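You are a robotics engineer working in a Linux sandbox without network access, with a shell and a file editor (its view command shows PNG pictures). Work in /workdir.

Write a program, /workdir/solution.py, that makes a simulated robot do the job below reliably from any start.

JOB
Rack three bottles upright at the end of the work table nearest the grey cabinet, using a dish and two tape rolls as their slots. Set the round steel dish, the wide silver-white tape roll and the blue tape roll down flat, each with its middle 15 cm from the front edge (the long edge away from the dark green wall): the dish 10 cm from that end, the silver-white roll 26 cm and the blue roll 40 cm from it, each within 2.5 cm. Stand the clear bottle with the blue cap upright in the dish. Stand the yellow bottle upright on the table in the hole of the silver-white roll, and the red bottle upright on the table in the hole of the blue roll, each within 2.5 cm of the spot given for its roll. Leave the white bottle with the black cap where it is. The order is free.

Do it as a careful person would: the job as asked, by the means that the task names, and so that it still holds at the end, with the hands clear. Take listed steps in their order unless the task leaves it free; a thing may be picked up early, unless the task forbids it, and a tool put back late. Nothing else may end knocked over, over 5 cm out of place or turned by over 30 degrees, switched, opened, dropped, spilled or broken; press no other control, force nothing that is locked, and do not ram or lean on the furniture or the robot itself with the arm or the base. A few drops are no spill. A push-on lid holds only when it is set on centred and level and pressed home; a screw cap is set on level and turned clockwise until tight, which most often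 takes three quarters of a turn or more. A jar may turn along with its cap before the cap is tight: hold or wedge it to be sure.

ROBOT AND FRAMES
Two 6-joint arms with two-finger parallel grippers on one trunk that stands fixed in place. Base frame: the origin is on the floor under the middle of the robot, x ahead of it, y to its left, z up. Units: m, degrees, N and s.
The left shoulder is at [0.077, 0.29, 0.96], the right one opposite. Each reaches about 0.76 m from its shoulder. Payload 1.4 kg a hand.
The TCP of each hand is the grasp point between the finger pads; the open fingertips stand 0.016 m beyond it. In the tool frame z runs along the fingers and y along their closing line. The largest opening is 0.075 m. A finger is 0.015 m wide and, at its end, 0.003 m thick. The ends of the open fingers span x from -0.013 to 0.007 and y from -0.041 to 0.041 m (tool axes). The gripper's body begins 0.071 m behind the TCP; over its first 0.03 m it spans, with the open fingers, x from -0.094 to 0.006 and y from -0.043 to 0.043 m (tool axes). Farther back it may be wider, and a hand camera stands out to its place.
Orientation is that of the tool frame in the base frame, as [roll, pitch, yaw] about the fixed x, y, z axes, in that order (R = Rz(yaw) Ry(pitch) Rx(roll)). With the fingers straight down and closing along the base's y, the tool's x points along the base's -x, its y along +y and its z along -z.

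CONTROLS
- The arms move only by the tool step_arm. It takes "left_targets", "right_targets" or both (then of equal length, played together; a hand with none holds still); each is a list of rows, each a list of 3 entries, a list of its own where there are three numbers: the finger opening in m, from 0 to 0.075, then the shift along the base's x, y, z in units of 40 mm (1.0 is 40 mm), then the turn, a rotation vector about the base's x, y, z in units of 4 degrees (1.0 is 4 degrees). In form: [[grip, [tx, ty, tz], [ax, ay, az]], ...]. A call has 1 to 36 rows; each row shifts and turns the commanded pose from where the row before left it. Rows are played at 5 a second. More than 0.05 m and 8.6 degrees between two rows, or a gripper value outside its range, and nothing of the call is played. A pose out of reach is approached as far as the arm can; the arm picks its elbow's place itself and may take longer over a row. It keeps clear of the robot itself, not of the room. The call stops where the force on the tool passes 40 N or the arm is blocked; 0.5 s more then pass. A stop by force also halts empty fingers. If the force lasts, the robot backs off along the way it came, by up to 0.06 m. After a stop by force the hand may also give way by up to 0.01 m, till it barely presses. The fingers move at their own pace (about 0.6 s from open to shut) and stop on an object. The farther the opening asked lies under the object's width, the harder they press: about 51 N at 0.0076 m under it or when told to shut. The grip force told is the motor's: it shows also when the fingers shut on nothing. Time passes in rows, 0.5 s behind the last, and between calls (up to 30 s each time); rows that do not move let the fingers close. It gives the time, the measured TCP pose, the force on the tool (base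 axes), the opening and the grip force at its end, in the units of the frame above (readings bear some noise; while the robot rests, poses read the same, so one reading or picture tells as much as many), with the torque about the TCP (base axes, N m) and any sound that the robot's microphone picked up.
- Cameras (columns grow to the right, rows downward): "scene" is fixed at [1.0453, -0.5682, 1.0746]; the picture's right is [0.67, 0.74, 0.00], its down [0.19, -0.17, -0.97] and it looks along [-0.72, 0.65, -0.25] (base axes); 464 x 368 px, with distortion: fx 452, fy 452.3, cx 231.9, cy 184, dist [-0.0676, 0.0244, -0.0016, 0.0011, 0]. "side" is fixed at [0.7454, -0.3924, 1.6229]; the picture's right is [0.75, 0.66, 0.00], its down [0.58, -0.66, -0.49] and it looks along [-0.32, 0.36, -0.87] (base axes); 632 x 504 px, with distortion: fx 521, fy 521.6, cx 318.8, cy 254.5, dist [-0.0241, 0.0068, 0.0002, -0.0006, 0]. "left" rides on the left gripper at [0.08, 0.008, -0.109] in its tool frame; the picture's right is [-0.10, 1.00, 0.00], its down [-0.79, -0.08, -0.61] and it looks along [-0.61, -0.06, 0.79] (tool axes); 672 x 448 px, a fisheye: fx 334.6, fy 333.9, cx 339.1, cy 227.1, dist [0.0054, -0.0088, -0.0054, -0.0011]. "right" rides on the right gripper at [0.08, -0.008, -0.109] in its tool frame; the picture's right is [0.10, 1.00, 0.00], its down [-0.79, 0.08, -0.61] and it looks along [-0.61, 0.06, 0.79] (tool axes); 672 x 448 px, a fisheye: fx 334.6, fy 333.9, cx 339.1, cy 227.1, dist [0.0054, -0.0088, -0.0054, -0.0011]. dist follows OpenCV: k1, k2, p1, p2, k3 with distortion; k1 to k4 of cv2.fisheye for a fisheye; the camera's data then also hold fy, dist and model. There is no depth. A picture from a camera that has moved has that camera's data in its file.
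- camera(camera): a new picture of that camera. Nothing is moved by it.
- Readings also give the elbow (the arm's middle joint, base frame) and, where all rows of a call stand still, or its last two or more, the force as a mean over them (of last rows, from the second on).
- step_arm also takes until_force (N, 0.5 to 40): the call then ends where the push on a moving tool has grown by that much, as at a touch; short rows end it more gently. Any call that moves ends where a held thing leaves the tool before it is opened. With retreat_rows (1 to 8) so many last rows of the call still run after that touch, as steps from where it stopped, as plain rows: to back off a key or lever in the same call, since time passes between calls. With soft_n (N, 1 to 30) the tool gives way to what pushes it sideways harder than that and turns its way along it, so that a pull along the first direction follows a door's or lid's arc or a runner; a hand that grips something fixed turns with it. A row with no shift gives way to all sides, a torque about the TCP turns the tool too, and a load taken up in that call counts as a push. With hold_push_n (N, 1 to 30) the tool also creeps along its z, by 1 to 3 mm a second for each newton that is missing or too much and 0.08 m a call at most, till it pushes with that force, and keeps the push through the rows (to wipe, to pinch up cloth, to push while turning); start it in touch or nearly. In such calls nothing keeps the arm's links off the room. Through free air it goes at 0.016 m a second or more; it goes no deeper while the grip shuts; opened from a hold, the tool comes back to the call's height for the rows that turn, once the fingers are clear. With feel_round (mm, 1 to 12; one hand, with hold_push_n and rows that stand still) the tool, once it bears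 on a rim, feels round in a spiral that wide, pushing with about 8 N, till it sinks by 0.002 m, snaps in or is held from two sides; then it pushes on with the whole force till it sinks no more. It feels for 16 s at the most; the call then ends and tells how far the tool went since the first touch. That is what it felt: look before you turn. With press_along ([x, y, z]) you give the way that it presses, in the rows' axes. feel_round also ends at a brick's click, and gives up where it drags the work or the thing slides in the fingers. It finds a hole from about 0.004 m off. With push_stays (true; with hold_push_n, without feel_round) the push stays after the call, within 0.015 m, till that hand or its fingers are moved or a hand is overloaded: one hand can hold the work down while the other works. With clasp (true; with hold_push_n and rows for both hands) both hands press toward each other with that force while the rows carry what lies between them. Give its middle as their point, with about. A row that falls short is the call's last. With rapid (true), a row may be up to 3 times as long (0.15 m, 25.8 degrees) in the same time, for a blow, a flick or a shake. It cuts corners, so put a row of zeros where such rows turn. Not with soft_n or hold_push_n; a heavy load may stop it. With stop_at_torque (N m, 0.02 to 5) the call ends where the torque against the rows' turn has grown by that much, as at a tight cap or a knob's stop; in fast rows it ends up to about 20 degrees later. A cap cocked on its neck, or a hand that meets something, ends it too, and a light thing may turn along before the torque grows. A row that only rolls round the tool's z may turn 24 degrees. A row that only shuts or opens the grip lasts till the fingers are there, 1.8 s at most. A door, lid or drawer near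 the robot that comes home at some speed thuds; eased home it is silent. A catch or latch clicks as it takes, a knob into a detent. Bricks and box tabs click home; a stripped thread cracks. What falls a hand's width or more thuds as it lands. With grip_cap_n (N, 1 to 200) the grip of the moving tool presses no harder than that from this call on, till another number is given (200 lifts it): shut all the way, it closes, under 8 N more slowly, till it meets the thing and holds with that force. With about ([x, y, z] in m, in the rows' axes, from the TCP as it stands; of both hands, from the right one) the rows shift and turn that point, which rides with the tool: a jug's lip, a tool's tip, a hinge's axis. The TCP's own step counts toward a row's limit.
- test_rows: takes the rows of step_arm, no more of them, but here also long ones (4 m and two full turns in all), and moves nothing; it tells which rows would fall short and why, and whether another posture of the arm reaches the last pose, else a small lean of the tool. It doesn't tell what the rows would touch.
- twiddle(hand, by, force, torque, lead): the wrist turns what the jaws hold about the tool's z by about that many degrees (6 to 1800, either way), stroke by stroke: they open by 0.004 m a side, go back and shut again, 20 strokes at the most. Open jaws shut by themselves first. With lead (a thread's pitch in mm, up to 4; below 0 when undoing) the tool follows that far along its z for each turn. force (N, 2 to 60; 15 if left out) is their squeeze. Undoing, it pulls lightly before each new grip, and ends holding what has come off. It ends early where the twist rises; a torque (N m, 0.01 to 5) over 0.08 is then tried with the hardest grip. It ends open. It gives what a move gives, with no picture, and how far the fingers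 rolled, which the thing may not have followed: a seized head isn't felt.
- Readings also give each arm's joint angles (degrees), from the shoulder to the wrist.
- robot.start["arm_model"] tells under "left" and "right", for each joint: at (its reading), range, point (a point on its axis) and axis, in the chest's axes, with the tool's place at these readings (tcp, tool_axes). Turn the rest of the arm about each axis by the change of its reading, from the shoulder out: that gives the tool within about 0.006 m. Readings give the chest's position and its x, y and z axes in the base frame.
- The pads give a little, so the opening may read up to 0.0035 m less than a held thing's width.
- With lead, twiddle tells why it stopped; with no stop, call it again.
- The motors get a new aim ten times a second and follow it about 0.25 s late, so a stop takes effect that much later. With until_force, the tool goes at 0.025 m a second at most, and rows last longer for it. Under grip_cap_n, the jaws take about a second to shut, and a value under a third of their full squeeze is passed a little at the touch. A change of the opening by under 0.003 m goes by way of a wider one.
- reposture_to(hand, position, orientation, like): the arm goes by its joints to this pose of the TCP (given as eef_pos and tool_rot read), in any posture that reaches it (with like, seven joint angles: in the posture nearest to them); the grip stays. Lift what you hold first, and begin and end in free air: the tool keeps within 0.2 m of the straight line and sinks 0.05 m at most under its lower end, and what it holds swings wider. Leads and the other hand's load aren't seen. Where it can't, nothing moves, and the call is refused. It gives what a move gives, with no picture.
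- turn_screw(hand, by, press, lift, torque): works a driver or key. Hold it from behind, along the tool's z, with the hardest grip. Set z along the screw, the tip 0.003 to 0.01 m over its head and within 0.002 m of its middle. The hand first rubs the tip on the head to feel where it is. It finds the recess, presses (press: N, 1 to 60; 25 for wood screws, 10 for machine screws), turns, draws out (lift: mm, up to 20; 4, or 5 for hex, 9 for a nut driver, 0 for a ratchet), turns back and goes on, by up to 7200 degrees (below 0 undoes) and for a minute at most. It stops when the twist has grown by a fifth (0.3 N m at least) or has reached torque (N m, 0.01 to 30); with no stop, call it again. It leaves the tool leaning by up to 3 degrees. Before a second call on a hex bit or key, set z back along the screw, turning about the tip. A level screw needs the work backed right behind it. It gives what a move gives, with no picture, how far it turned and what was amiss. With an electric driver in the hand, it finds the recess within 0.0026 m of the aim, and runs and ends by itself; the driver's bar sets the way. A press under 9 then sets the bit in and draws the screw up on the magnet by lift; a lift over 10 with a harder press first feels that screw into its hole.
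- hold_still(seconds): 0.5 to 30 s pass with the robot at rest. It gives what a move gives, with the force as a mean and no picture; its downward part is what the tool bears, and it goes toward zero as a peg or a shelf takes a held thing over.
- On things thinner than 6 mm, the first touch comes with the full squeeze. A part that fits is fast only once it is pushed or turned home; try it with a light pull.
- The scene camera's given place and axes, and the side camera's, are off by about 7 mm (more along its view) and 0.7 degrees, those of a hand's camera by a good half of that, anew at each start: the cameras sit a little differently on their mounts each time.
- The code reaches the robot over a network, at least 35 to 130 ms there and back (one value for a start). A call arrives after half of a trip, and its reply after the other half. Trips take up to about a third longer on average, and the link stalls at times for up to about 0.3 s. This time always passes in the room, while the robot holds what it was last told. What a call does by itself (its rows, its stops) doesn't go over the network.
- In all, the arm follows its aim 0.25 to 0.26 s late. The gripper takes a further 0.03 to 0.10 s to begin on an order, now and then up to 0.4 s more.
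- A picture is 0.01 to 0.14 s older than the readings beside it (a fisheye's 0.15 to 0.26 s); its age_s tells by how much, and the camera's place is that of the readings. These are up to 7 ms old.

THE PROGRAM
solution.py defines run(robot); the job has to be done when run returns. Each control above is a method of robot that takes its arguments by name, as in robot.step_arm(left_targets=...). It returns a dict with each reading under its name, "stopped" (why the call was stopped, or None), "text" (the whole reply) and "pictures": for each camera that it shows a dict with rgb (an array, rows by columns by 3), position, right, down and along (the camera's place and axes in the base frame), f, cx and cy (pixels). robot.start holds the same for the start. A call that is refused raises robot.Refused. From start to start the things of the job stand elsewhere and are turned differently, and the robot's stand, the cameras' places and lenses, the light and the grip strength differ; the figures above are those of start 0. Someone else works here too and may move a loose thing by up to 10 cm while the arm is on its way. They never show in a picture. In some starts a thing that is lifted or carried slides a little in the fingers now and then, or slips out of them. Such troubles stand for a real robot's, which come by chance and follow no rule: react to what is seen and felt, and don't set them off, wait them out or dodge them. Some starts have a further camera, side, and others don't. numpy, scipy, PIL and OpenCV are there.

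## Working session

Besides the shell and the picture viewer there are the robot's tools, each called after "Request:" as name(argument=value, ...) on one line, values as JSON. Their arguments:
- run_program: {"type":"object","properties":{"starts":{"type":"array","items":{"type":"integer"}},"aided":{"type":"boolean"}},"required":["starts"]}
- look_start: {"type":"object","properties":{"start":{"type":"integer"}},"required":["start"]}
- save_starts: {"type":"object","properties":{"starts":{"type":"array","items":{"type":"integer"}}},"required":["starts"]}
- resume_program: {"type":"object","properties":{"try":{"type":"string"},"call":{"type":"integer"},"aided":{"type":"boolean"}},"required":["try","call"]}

Start 0 reads:
clock: 0.0
left_eef_pos: [0.3037, 0.1361, 0.976]
left_tool_rot: [-179.5, 0.0, 179.8]
left_ft_force: [-0.8, -0.6, 0.7]
left_wrist_torque: [-0.02, 0.0, -0.05]
left_finger_gap: 0.0751
left_gripper_force: 0.0
left_joint angles: [29.5, 12.7, 0.0, 91.4, 75.7, 89.6, 29.3]
left_elbow: [0.1281, 0.2622, 1.2179]
right_eef_pos: [0.2514, -0.1047, 1.021]
right_tool_rot: [179.2, 0.2, 180.0]
right_ft_force: [-0.4, 1.1, -0.2]
right_wrist_torque: [0.0, 0.02, -0.01]
right_finger_gap: 0.0751
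right_gripper_force: 0.0
right_joint angles: [39.5, 7.4, 0.0, 87.4, 84.6, 89.5, 39.5]
right_elbow: [0.1019, -0.266, 1.2221]
chest position: [-0.0001, -0.0, 0.9601]
chest axes: [[1.0, -0.0002, 0.0], [0.0002, 1.0, 0.0], [0.0, 0.0, 1.0]]
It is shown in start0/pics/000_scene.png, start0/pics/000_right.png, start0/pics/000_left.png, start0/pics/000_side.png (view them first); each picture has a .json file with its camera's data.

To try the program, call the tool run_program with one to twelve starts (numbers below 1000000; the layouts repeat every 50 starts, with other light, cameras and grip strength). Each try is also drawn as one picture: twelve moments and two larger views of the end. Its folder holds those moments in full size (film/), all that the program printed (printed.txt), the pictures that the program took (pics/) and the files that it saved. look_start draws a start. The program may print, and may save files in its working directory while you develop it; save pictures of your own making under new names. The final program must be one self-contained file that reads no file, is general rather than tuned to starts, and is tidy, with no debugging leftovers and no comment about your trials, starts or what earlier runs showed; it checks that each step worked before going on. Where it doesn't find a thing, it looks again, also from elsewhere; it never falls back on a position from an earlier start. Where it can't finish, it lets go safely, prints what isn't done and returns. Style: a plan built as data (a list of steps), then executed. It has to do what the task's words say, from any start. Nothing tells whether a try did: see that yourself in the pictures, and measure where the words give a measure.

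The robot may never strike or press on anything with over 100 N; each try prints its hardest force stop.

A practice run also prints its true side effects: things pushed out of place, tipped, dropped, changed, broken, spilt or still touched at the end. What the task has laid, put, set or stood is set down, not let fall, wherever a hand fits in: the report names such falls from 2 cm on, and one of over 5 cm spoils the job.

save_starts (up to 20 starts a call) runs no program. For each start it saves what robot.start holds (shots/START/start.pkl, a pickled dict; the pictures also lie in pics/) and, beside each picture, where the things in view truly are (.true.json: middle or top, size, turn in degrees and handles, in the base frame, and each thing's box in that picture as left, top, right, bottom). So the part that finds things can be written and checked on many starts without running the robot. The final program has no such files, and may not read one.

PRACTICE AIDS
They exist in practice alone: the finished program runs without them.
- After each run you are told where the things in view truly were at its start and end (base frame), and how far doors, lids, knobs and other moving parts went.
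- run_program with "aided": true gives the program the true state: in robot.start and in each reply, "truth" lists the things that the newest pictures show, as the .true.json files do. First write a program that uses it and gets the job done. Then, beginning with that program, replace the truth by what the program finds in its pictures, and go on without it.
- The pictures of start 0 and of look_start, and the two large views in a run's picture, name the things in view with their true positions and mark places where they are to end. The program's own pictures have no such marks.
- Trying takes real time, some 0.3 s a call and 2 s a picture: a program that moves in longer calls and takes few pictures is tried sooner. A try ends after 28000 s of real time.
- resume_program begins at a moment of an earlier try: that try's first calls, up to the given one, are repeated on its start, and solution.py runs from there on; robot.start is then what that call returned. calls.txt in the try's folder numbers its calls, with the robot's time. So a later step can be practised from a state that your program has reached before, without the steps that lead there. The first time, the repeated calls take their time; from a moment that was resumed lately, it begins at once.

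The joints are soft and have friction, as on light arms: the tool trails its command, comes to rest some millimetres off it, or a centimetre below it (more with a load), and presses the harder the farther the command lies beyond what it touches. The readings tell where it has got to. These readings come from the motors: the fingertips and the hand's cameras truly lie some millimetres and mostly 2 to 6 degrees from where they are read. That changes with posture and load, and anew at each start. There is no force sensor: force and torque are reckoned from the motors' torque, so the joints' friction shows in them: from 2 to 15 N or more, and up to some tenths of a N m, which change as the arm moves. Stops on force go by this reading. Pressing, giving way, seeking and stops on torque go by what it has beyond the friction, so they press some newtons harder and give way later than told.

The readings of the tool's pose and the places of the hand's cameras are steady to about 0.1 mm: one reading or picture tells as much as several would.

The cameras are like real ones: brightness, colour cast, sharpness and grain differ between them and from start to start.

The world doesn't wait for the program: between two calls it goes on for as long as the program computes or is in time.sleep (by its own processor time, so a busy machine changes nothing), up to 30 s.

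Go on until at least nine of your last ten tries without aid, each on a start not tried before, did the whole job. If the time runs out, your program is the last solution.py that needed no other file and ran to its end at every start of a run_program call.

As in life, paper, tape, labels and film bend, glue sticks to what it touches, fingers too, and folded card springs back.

```bash
cd /workdir; ls -laR . | head -50; cat start0/pics/*.json; nproc; free -g; python3 -c "import cv2,scipy,numpy,sys;print(cv2.__version__,scipy.__version__,numpy.__version__,sys.version)"; pip list 2>/dev/null
```

```text
.:
total 16
drwxr-xr-x  4 agent agent 4096 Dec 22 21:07 .
drwxr-xr-x 22 root  root  4096 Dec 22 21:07 ..
drwxr-xr-x  2 agent agent 4096 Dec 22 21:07 pics
drwxr-xr-x  3 agent agent 4096 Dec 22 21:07 start0

./pics:
total 8
drwxr-xr-x 2 agent agent 4096 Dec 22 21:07 .
drwxr-xr-x 4 agent agent 4096 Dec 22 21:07 ..

./start0:
total 12
drwxr-xr-x 3 agent agent 4096 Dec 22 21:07 .
drwxr-xr-x 4 agent agent 4096 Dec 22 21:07 ..
drwxr-xr-x 2 agent agent 4096 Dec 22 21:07 pics

./start0/pics:
total 1644
drwxr-xr-x 2 agent agent   4096 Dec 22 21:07 .
drwxr-xr-x 3 agent agent   4096 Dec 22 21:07 ..
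-rw-r--r-- 1 agent agent    277 Jan  1  1970 000_left.json
-rw-r--r-- 1 agent agent 467820 Jan  1  1970 000_left.png
-rw-r--r-- 1 agent agent    276 Jan  1  1970 000_right.json
-rw-r--r-- 1 agent agent 384176 Jan  1  1970 000_right.png
-rw-r--r-- 1 agent agent    276 Jan  1  1970 000_scene.json
-rw-r--r-- 1 agent agent 254459 Jan  1  1970 000_scene.png
-rw-r--r-- 1 agent agent    277 Jan  1  1970 000_side.json
-rw-r--r-- 1 agent agent 543568 Jan  1  1970 000_side.png
{"position": [0.223, 0.1445, 1.0854], "right": [0.0998, 0.9949, -0.0101], "down": [0.7868, -0.0727, 0.6129], "along": [0.6091, -0.0691, -0.7902], "f": 334.6, "cx": 339.1, "cy": 227.1, "fy": 333.9, "dist": [0.0054, -0.0088, -0.0054, -0.0011], "model": "fisheye", "age_s": 0.241}{"position": [0.1715, -0.1132, 1.1292], "right": [-0.0979, 0.9951, 0.0111], "down": [0.7847, 0.0704, 0.6159], "along": [0.6121, 0.069, -0.7878], "f": 334.6, "cx": 339.1, "cy": 227.1, "fy": 333.9, "dist": [0.0054, -0.0088, -0.0054, -0.0011], "model": "fisheye", "age_s": 0.171}{"position": [1.0453, -0.5682, 1.0746], "right": [0.6673, 0.7448, 0.0], "down": [0.1892, -0.1695, -0.9672], "along": [-0.7204, 0.6454, -0.254], "f": 452.0, "cx": 231.9, "cy": 184.0, "fy": 452.3, "dist": [-0.0676, 0.0244, -0.0016, 0.0011, 0], "model": "radial", "age_s": 0.117}{"position": [0.7454, -0.3924, 1.6229], "right": [0.7502, 0.6613, 0.0], "down": [0.5778, -0.6555, -0.4862], "along": [-0.3215, 0.3648, -0.8738], "f": 521.0, "cx": 318.8, "cy": 254.5, "fy": 521.6, "dist": [-0.0241, 0.0068, 0.0002, -0.0006, 0], "model": "radial", "age_s": 0.079}2
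               total        used        free      shared  buff/cache   available
Mem:               3           0           3           0           0           3
Swap:              0           0           0
4.12.0 1.16.1 2.3.5 3.13.15 (main, Aug  5 2026, 12:25:43) [GCC 15.3.0]
```

View /workdir/start0/pics/000_scene.png

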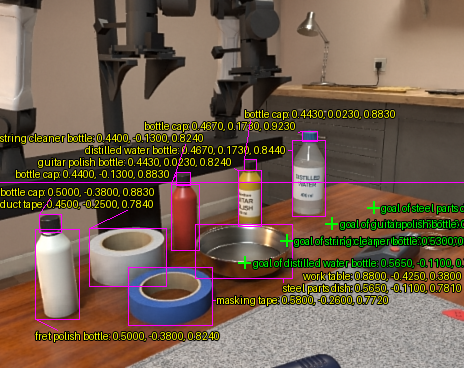

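View /workdir/start0/pics/000_side.png

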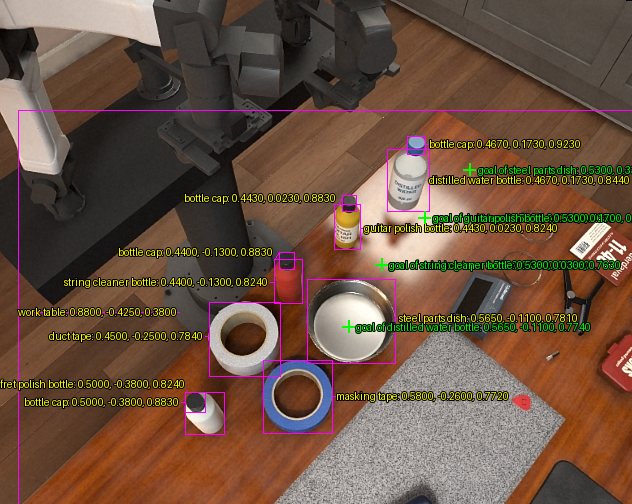

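View /workdir/start0/pics/000_left.png

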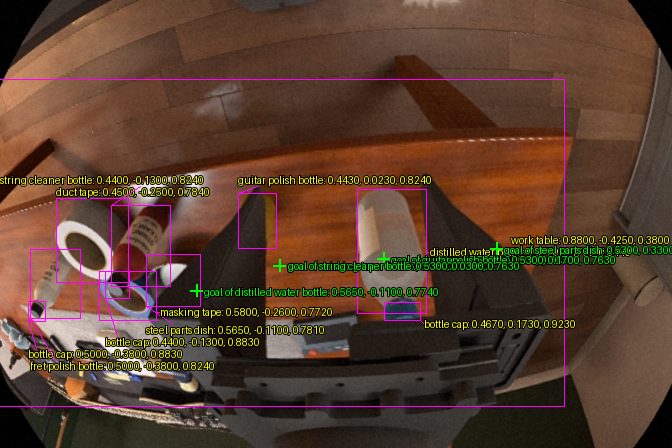

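View /workdir/start0/pics/000_right.png

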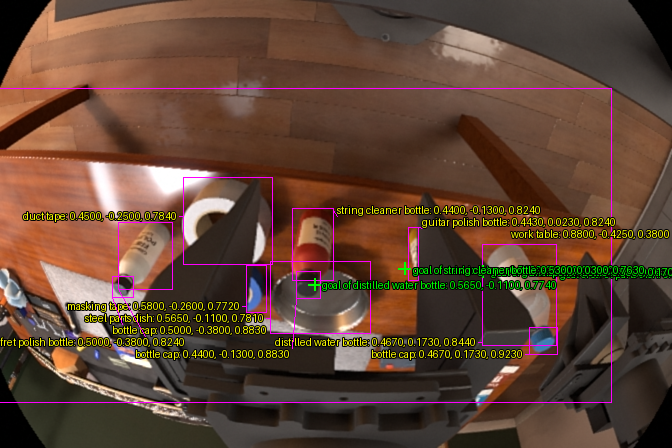

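Request:
save_starts(starts=[0,1,2,3,4,5,6,7,8,9,10,11,12,13,14,15,16,17,18,19])

```text
shots/0: start.pkl, pics/000_scene.true.json, pics/000_right.true.json, pics/000_left.true.json, pics/000_side.true.json
shots/1: start.pkl, pics/000_scene.true.json, pics/000_right.true.json, pics/000_left.true.json, pics/000_side.true.json
shots/2: start.pkl, pics/000_scene.true.json, pics/000_right.true.json, pics/000_left.true.json, pics/000_side.true.json
shots/3: start.pkl, pics/000_scene.true.json, pics/000_right.true.json, pics/000_left.true.json, pics/000_side.true.json
shots/4: start.pkl, pics/000_scene.true.json, pics/000_right.true.json, pics/000_left.true.json, pics/000_side.true.json
shots/5: start.pkl, pics/000_scene.true.json, pics/000_right.true.json, pics/000_left.true.json, pics/000_side.true.json
shots/6: start.pkl, pics/000_scene.true.json, pics/000_right.true.json, pics/000_left.true.json, pics/000_side.true.json
shots/7: start.pkl, pics/000_scene.true.json, pics/000_right.true.json, pics/000_left.true.json, pics/000_side.true.json
shots/8: start.pkl, pics/000_scene.true.json, pics/000_right.true.json, pics/000_left.true.json, pics/000_side.true.json
shots/9: start.pkl, pics/000_scene.true.json, pics/000_right.true.json, pics/000_left.true.json, pics/000_side.true.json
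shots/10: start.pkl, pics/000_scene.true.json, pics/000_right.true.json, pics/000_left.true.json, pics/000_side.true.json
shots/11: start.pkl, pics/000_scene.true.json, pics/000_right.true.json, pics/000_left.true.json, pics/000_side.true.json
shots/12: start.pkl, pics/000_scene.true.json, pics/000_right.true.json, pics/000_left.true.json, pics/000_side.true.json
shots/13: start.pkl, pics/000_scene.true.json, pics/000_right.true.json, pics/000_left.true.json, pics/000_side.true.json
shots/14: start.pkl, pics/000_scene.true.json, pics/000_right.true.json, pics/000_left.true.json, pics/000_side.true.json
shots/15: start.pkl, pics/000_scene.true.json, pics/000_right.true.json, pics/000_left.true.json, pics/000_side.true.json
shots/16: start.pkl, pics/000_scene.true.json, pics/000_right.true.json, pics/000_left.true.json, pics/000_side.true.json
shots/17: start.pkl, pics/000_scene.true.json, pics/000_right.true.json, pics/000_left.true.json, pics/000_side.true.json
shots/18: start.pkl, pics/000_scene.true.json, pics/000_right.true.json, pics/000_left.true.json, pics/000_side.true.json
shots/19: start.pkl, pics/000_scene.true.json, pics/000_right.true.json, pics/000_left.true.json, pics/000_side.true.json
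```

```bash
cd /workdir; ls -R shots/0 shots/1 pics; cat shots/0/pics/000_side.true.json; echo; cat shots/1/pics/000_side.true.json; python3 -c "
import pickle
d=pickle.load(open('shots/1/start.pkl','rb'))
for k,v in d.items():
    if k=='pictures':
        for c,p in v.items():
            print(c,{a:(b if a!='rgb' else (b.shape,b.dtype)) for a,b in p.items()})
    else: print(k,repr(v))
"
```

```text
pics:

shots/0:
pics
start.pkl

shots/0/pics:
000_left.json
000_left.png
000_left.true.json
000_right.json
000_right.png
000_right.true.json
000_scene.json
000_scene.png
000_scene.true.json
000_side.json
000_side.png
000_side.true.json

shots/1:
pics
start.pkl

shots/1/pics:
000_left.json
000_left.png
000_left.true.json
000_right.json
000_right.png
000_right.true.json
000_scene.json
000_scene.png
000_scene.true.json
000_side.json
000_side.png
000_side.true.json
{"time_s": 0.0, "things": [{"name": "steel parts dish", "centre": [0.565, -0.11, 0.781], "size": [0.15, 0.146, 0.042], "yaw": -90.0, "tilt": 0, "foot_top_z": [0.76, 0.802], "box": [307, 279, 395, 363]}, {"name": "work table", "centre": [0.88, -0.425, 0.38], "size": [1.71, 1.0, 0.76], "yaw": -90.0, "tilt": 0, "foot_top_z": [0.0, 0.76], "box": [18, 110, 638, 510]}, {"name": "distilled water bottle", "centre": [0.467, 0.173, 0.844], "size": [0.064, 0.064, 0.168], "yaw": 33.0, "tilt": 0, "foot_top_z": [0.76, 0.928], "box": [387, 149, 429, 211]}, {"name": "stock parts dish", "top": [0.565, -0.11, 0.774], "size": [0.094, 0.094], "yaw": -90.0}, {"name": "duct tape", "centre": [0.45, -0.25, 0.784], "size": [0.115, 0.115, 0.048], "yaw": -90.0, "tilt": 0, "foot_top_z": [0.76, 0.808], "box": [209, 302, 280, 376]}, {"name": "guitar polish bottle", "centre": [0.443, 0.023, 0.824], "size": [0.044, 0.044, 0.128], "yaw": 5.0, "tilt":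 0, "foot_top_z": [0.76, 0.888], "box": [334, 204, 360, 249]}, {"name": "masking tape", "centre": [0.58, -0.26, 0.772], "size": [0.112, 0.112, 0.025], "yaw": -90.0, "tilt": 0, "foot_top_z": [0.76, 0.785], "box": [263, 360, 332, 433]}, {"name": "string cleaner bottle", "centre": [0.44, -0.13, 0.824], "size": [0.044, 0.044, 0.128], "yaw": -140.0, "tilt": 0, "foot_top_z": [0.76, 0.888], "box": [274, 259, 302, 303]}, {"name": "bottle cap", "centre": [0.467, 0.173, 0.923], "size": [0.03, 0.03, 0.016], "yaw": 33.0, "tilt": 0, "foot_top_z": [0.915, 0.931], "box": [407, 136, 425, 154]}, {"name": "bottle cap", "centre": [0.443, 0.023, 0.883], "size": [0.024, 0.024, 0.016], "yaw": 5.0, "tilt": 0, "foot_top_z": [0.875, 0.891], "box": [342, 195, 356, 211]}, {"name": "bottle cap", "centre": [0.44, -0.13, 0.883], "size": [0.024, 0.024, 0.016], "yaw": -140.0, "tilt": 0, "foot_top_z": [0.875, 0.891], "box": [279, 252, 294, 269]}, {"name": "bottle cap", "centre": [0.5, -0.38, 0.883], "size": [0.024, 0.024, 0.016], "yaw": -90.0, "tilt": 0, "foot_top_z": [0.875, 0.891], "box": [185, 392, 205, 412]}, {"name": "fret polish bottle", "centre": [0.5, -0.38, 0.824], "size": [0.044, 0.044, 0.128], "yaw": -90.0, "tilt": 0, "foot_top_z": [0.76, 0.888], "box": [185, 392, 224, 434]}]}
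{"time_s": 0.0, "things": [{"name": "steel parts dish", "centre": [0.515, -0.11, 0.781], "size": [0.15, 0.146, 0.042], "yaw": -90.0, "tilt": 0, "foot_top_z": [0.76, 0.802], "box": [338, 281, 417, 346]}, {"name": "work table", "centre": [0.83, -0.425, 0.38], "size": [1.71, 1.0, 0.76], "yaw": -90.0, "tilt": 0, "foot_top_z": [0.0, 0.76], "box": [182, 154, 639, 511]}, {"name": "distilled water bottle", "centre": [0.39, 0.124, 0.844], "size": [0.064, 0.064, 0.168], "yaw": -106.0, "tilt": 0, "foot_top_z": [0.76, 0.928], "box": [337, 179, 368, 242]}, {"name": "stock parts dish", "top": [0.515, -0.11, 0.774], "size": [0.094, 0.094], "yaw": -90.0}, {"name": "duct tape", "centre": [0.4, -0.25, 0.784], "size": [0.115, 0.115, 0.048], "yaw": -90.0, "tilt": 0, "foot_top_z": [0.76, 0.808], "box": [263, 322, 328, 388]}, {"name": "guitar polish bottle", "centre": [0.377, 0.03, 0.824], "size": [0.044, 0.044, 0.128], "yaw": 171.0, "tilt": 0, "foot_top_z": [0.76, 0.888], "box": [322, 220, 343, 266]}, {"name": "masking tape", "centre": [0.53, -0.26, 0.772], "size": [0.112, 0.112, 0.025], "yaw": -90.0, "tilt": 0, "foot_top_z": [0.76, 0.785], "box": [331, 352, 395, 413]}, {"name": "string cleaner bottle", "centre": [0.354, -0.138, 0.824], "size": [0.044, 0.044, 0.128], "yaw": -50.0, "tilt": 0, "foot_top_z": [0.76, 0.888], "box": [281, 273, 306, 321]}, {"name": "bottle cap", "centre": [0.39, 0.124, 0.923], "size": [0.03, 0.03, 0.016], "yaw": -106.0, "tilt": 0, "foot_top_z": [0.915, 0.931], "box": [346, 167, 360, 182]}, {"name": "bottle cap", "centre": [0.377, 0.03, 0.883], "size": [0.024, 0.024, 0.016], "yaw": 171.0, "tilt": 0, "foot_top_z": [0.875, 0.891], "box": [327, 210, 338, 223]}, {"name": "bottle cap", "centre": [0.45, -0.38, 0.883], "size": [0.024, 0.024, 0.016], "yaw": -90.0, "tilt": 0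, "foot_top_z": [0.875, 0.891], "box": [287, 378, 303, 396]}, {"name": "fret polish bottle", "centre": [0.45, -0.38, 0.824], "size": [0.044, 0.044, 0.128], "yaw": -90.0, "tilt": 0, "foot_top_z": [0.76, 0.888], "box": [282, 388, 311, 440]}, {"name": "bottle cap", "centre": [0.354, -0.138, 0.883], "size": [0.024, 0.024, 0.016], "yaw": -50.0, "tilt": 0, "foot_top_z": [0.875, 0.891], "box": [286, 262, 299, 277]}, {"name": "bench tuner", "centre": [0.66, 0.075, 0.777], "size": [0.11, 0.072, 0.034], "yaw": -82.0, "tilt": 0, "foot_top_z": [0.76, 0.794], "box": [449, 248, 487, 297]}, {"name": "old string coil", "centre": [0.65, 0.295, 0.762], "size": [0.076, 0.076, 0.004], "yaw": -90.0, "tilt": 0, "foot_top_z": [0.76, 0.764], "box": [463, 200, 496, 221]}, {"name": "old string coil", "centre": [0.68, 0.195, 0.762], "size": [0.076, 0.076, 0.004], "yaw": -90.0, "tilt": 0, "foot_top_z": [0.76, 0.764], "box": [469, 229, 503, 253]}]}stopped None
text 'clock: 0.0\nleft_eef_pos: [0.3055, 0.1384, 0.9754]\nleft_tool_rot: [179.9, 0.3, -179.5]\nleft_ft_force: [0.8, -1.0, -0.4]\nleft_wrist_torque: [0.01, 0.02, 0.03]\nleft_finger_gap: 0.0749\nleft_gripper_force: 0.0\nleft_joint angles: [29.3, 12.8, 0.0, 91.3, 75.7, 90.3, 29.8]\nleft_elbow: [0.128, 0.262, 1.217]\nright_eef_pos: [0.2637, -0.4635, 0.978]\nright_tool_rot: [-179.3, -0.1, 179.8]\nright_ft_force: [1.6, 0.4, 0.5]\nright_wrist_torque: [0.0, 0.0, 0.01]\nright_finger_gap: 0.0749\nright_gripper_force: 0.1\nright_joint angles: [-33.1, 5.1, 0.0, 99.7, 74.9, 90.6, -32.9]\nright_elbow: [0.096, -0.3239, 1.223]\nchest position: [-0.0001, -0.0001, 0.9601]\nchest axes: [[1.0, -0.0002, 0.0], [0.0002, 1.0, 0.0], [0.0, 0.0, 1.0]]'
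clock 0.0
left_eef_pos [0.3055, 0.1384, 0.9754]
left_tool_rot [179.9, 0.3, -179.5]
left_ft_force [0.8, -1.0, -0.4]
left_wrist_torque [0.01, 0.02, 0.03]
left_finger_gap 0.0749
left_gripper_force 0.0
left_joint angles [29.3, 12.8, 0.0, 91.3, 75.7, 90.3, 29.8]
left_elbow [0.128, 0.262, 1.217]
right_eef_pos [0.2637, -0.4635, 0.978]
right_tool_rot [-179.3, -0.1, 179.8]
right_ft_force [1.6, 0.4, 0.5]
right_wrist_torque [0.0, 0.0, 0.01]
right_finger_gap 0.0749
right_gripper_force 0.1
right_joint angles [-33.1, 5.1, 0.0, 99.7, 74.9, 90.6, -32.9]
right_elbow [0.096, -0.3239, 1.223]
chest position [-0.0001, -0.0001, 0.9601]
chest axes [[1.0, -0.0002, 0.0], [0.0002, 1.0, 0.0], [0.0, 0.0, 1.0]]
scene {'position': array([1.155 , 0.2179, 1.1747]), 'right': array([-0.2917,  0.9565,  0.    ]), 'down': array([ 0.2971,  0.0906, -0.9505]), 'along': array([-0.9092, -0.2773, -0.3106]), 'f': 387.6, 'cx': 231.9, 'cy': 184.0, 'fy': 387.9, 'dist': array([-0.0676,  0.0244, -0.0016,  0.0011,  0.    ]), 'model': 'radial', 'age_s': 0.026, 'rgb': ((368, 464, 3), dtype('uint8'))}
right {'position': array([ 0.1835, -0.4708,  1.0873]), 'right': array([-0.0944,  0.9955, -0.0113]), 'down': array([0.7885, 0.0817, 0.6096]), 'along': array([ 0.6077,  0.0486, -0.7927]), 'f': 334.6, 'cx': 339.1, 'cy': 227.1, 'fy': 333.9, 'dist': array([ 0.0054, -0.0088, -0.0054, -0.0011]), 'model': 'fisheye', 'age_s': 0.187, 'rgb': ((448, 672, 3), dtype('uint8'))}
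left {'position': array([0.2251, 0.146 , 1.0849]), 'right': array([0.0882, 0.9961, 0.003 ]), 'down': array([ 0.7849, -0.0713,  0.6154]), 'along': array([ 0.6132, -0.0519, -0.7882]), 'f': 334.6, 'cx': 339.1, 'cy': 227.1, 'fy': 333.9, 'dist': array([ 0.0054, -0.0088, -0.0054, -0.0011]), 'model': 'fisheye', 'age_s': 0.248, 'rgb': ((448, 672, 3), dtype('uint8'))}
side {'position': array([ 0.6821, -0.9318,  1.7464]), 'right': array([0.9449, 0.3274, 0.    ]), 'down': array([ 0.2268, -0.6545, -0.7213]), 'along': array([-0.2361,  0.6815, -0.6926]), 'f': 655.4, 'cx': 318.8, 'cy': 254.5, 'fy': 656.1, 'dist': array([-0.0241,  0.0068,  0.0002, -0.0006,  0.    ]), 'model': 'radial', 'age_s': 0.026, 'rgb': ((504, 632, 3), dtype('uint8'))}
arm_model {'left': {'at': [29.25, 12.78, 0.0, 91.32, 75.74, 90.26, 29.76], 'range': [[-148.0, 173.0], [-88.0, 118.0], [0.0, 0.0], [2.0, 175.0], [-88.0, 88.0], [2.0, 178.0], [-118.0, 118.0]], 'point': [[0.06, 0.3, -0.0409], [0.0774, 0.2902, 0.0], [0.0774, 0.2902, 0.0], [0.1284, 0.2617, 0.2575], [0.3485, 0.1384, 0.2559], [0.3831, 0.119, 0.182], [0.3488, 0.1384, 0.1466]], 'axis': [[0.0, 0.0, -1.0], [0.4887, 0.8725, 0.0], [0.0, 0.0, 0.0], [0.4887, 0.8725, 0.0], [0.4887, 0.8725, 0.0], [0.8725, -0.4887, 0.0027], [-0.0046, -0.0026, 1.0]], 'slides': [False, False, False, False, False, False, False], 'tcp': [0.3054, 0.1384, 0.0154], 'tool_axes': [[-1.0, -0.0088, -0.0046], [-0.0088, 1.0, 0.0026], [0.0046, 0.0026, -1.0]]}, 'right': {'at': [-33.1, 5.09, 0.0, 99.71, 74.93, 90.61, -32.92], 'range': [[-148.0, 173.0], [-88.0, 118.0], [0.0, 0.0], [2.0, 175.0], [-88.0, 88.0], [2.0, 178.0], [-118.0, 118.0]], 'point': [[0.06, -0.3, -0.0409], [0.0768, -0.3109, 0.0], [0.0768, -0.3109, 0.0], [0.0964, -0.3237, 0.263], [0.3077, -0.4614, 0.2584], [0.341, -0.4832, 0.1846], [0.3079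, -0.462, 0.1491]], 'axis': [[0.0, 0.0, 1.0], [0.5461, 0.8377, 0.0], [0.0, 0.0, 0.0], [0.5461, 0.8377, 0.0], [0.5461, 0.8377, 0.0], [-0.8377, 0.5461, -0.0047], [-0.0018, -0.0115, -0.9999]], 'slides': [False, False, False, False, False, False, False], 'tcp': [0.2636, -0.4634, 0.0182], 'tool_axes': [[-1.0, 0.0032, 0.0018], [0.0032, 0.9999, -0.0115], [-0.0018, -0.0115, -0.9999]]}}
```

Request:
save_starts(starts=[20,21,22,23,24,25,26,27,28,29,30,31,32,33,34,35])

```text
shots/20: start.pkl, pics/000_scene.true.json, pics/000_right.true.json, pics/000_left.true.json, pics/000_side.true.json
shots/21: start.pkl, pics/000_scene.true.json, pics/000_right.true.json, pics/000_left.true.json, pics/000_side.true.json
shots/22: start.pkl, pics/000_scene.true.json, pics/000_right.true.json, pics/000_left.true.json, pics/000_side.true.json
shots/23: start.pkl, pics/000_scene.true.json, pics/000_right.true.json, pics/000_left.true.json, pics/000_side.true.json
shots/24: start.pkl, pics/000_scene.true.json, pics/000_right.true.json, pics/000_left.true.json, pics/000_side.true.json
shots/25: start.pkl, pics/000_scene.true.json, pics/000_right.true.json, pics/000_left.true.json, pics/000_side.true.json
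shots/26: start.pkl, pics/000_scene.true.json, pics/000_right.true.json, pics/000_left.true.json, pics/000_side.true.json
shots/27: start.pkl, pics/000_scene.true.json, pics/000_right.true.json, pics/000_left.true.json, pics/000_side.true.json
shots/28: start.pkl, pics/000_scene.true.json, pics/000_right.true.json, pics/000_left.true.json, pics/000_side.true.json
shots/29: start.pkl, pics/000_scene.true.json, pics/000_right.true.json, pics/000_left.true.json, pics/000_side.true.json
shots/30: start.pkl, pics/000_scene.true.json, pics/000_right.true.json, pics/000_left.true.json, pics/000_side.true.json
shots/31: start.pkl, pics/000_scene.true.json, pics/000_right.true.json, pics/000_left.true.json, pics/000_side.true.json
shots/32: start.pkl, pics/000_scene.true.json, pics/000_right.true.json, pics/000_left.true.json, pics/000_side.true.json
shots/33: start.pkl, pics/000_scene.true.json, pics/000_right.true.json, pics/000_left.true.json, pics/000_side.true.json
shots/34: start.pkl, pics/000_scene.true.json, pics/000_right.true.json, pics/000_left.true.json, pics/000_side.true.json
shots/35: start.pkl, pics/000_scene.true.json, pics/000_right.true.json, pics/000_left.true.json, pics/000_side.true.json
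```

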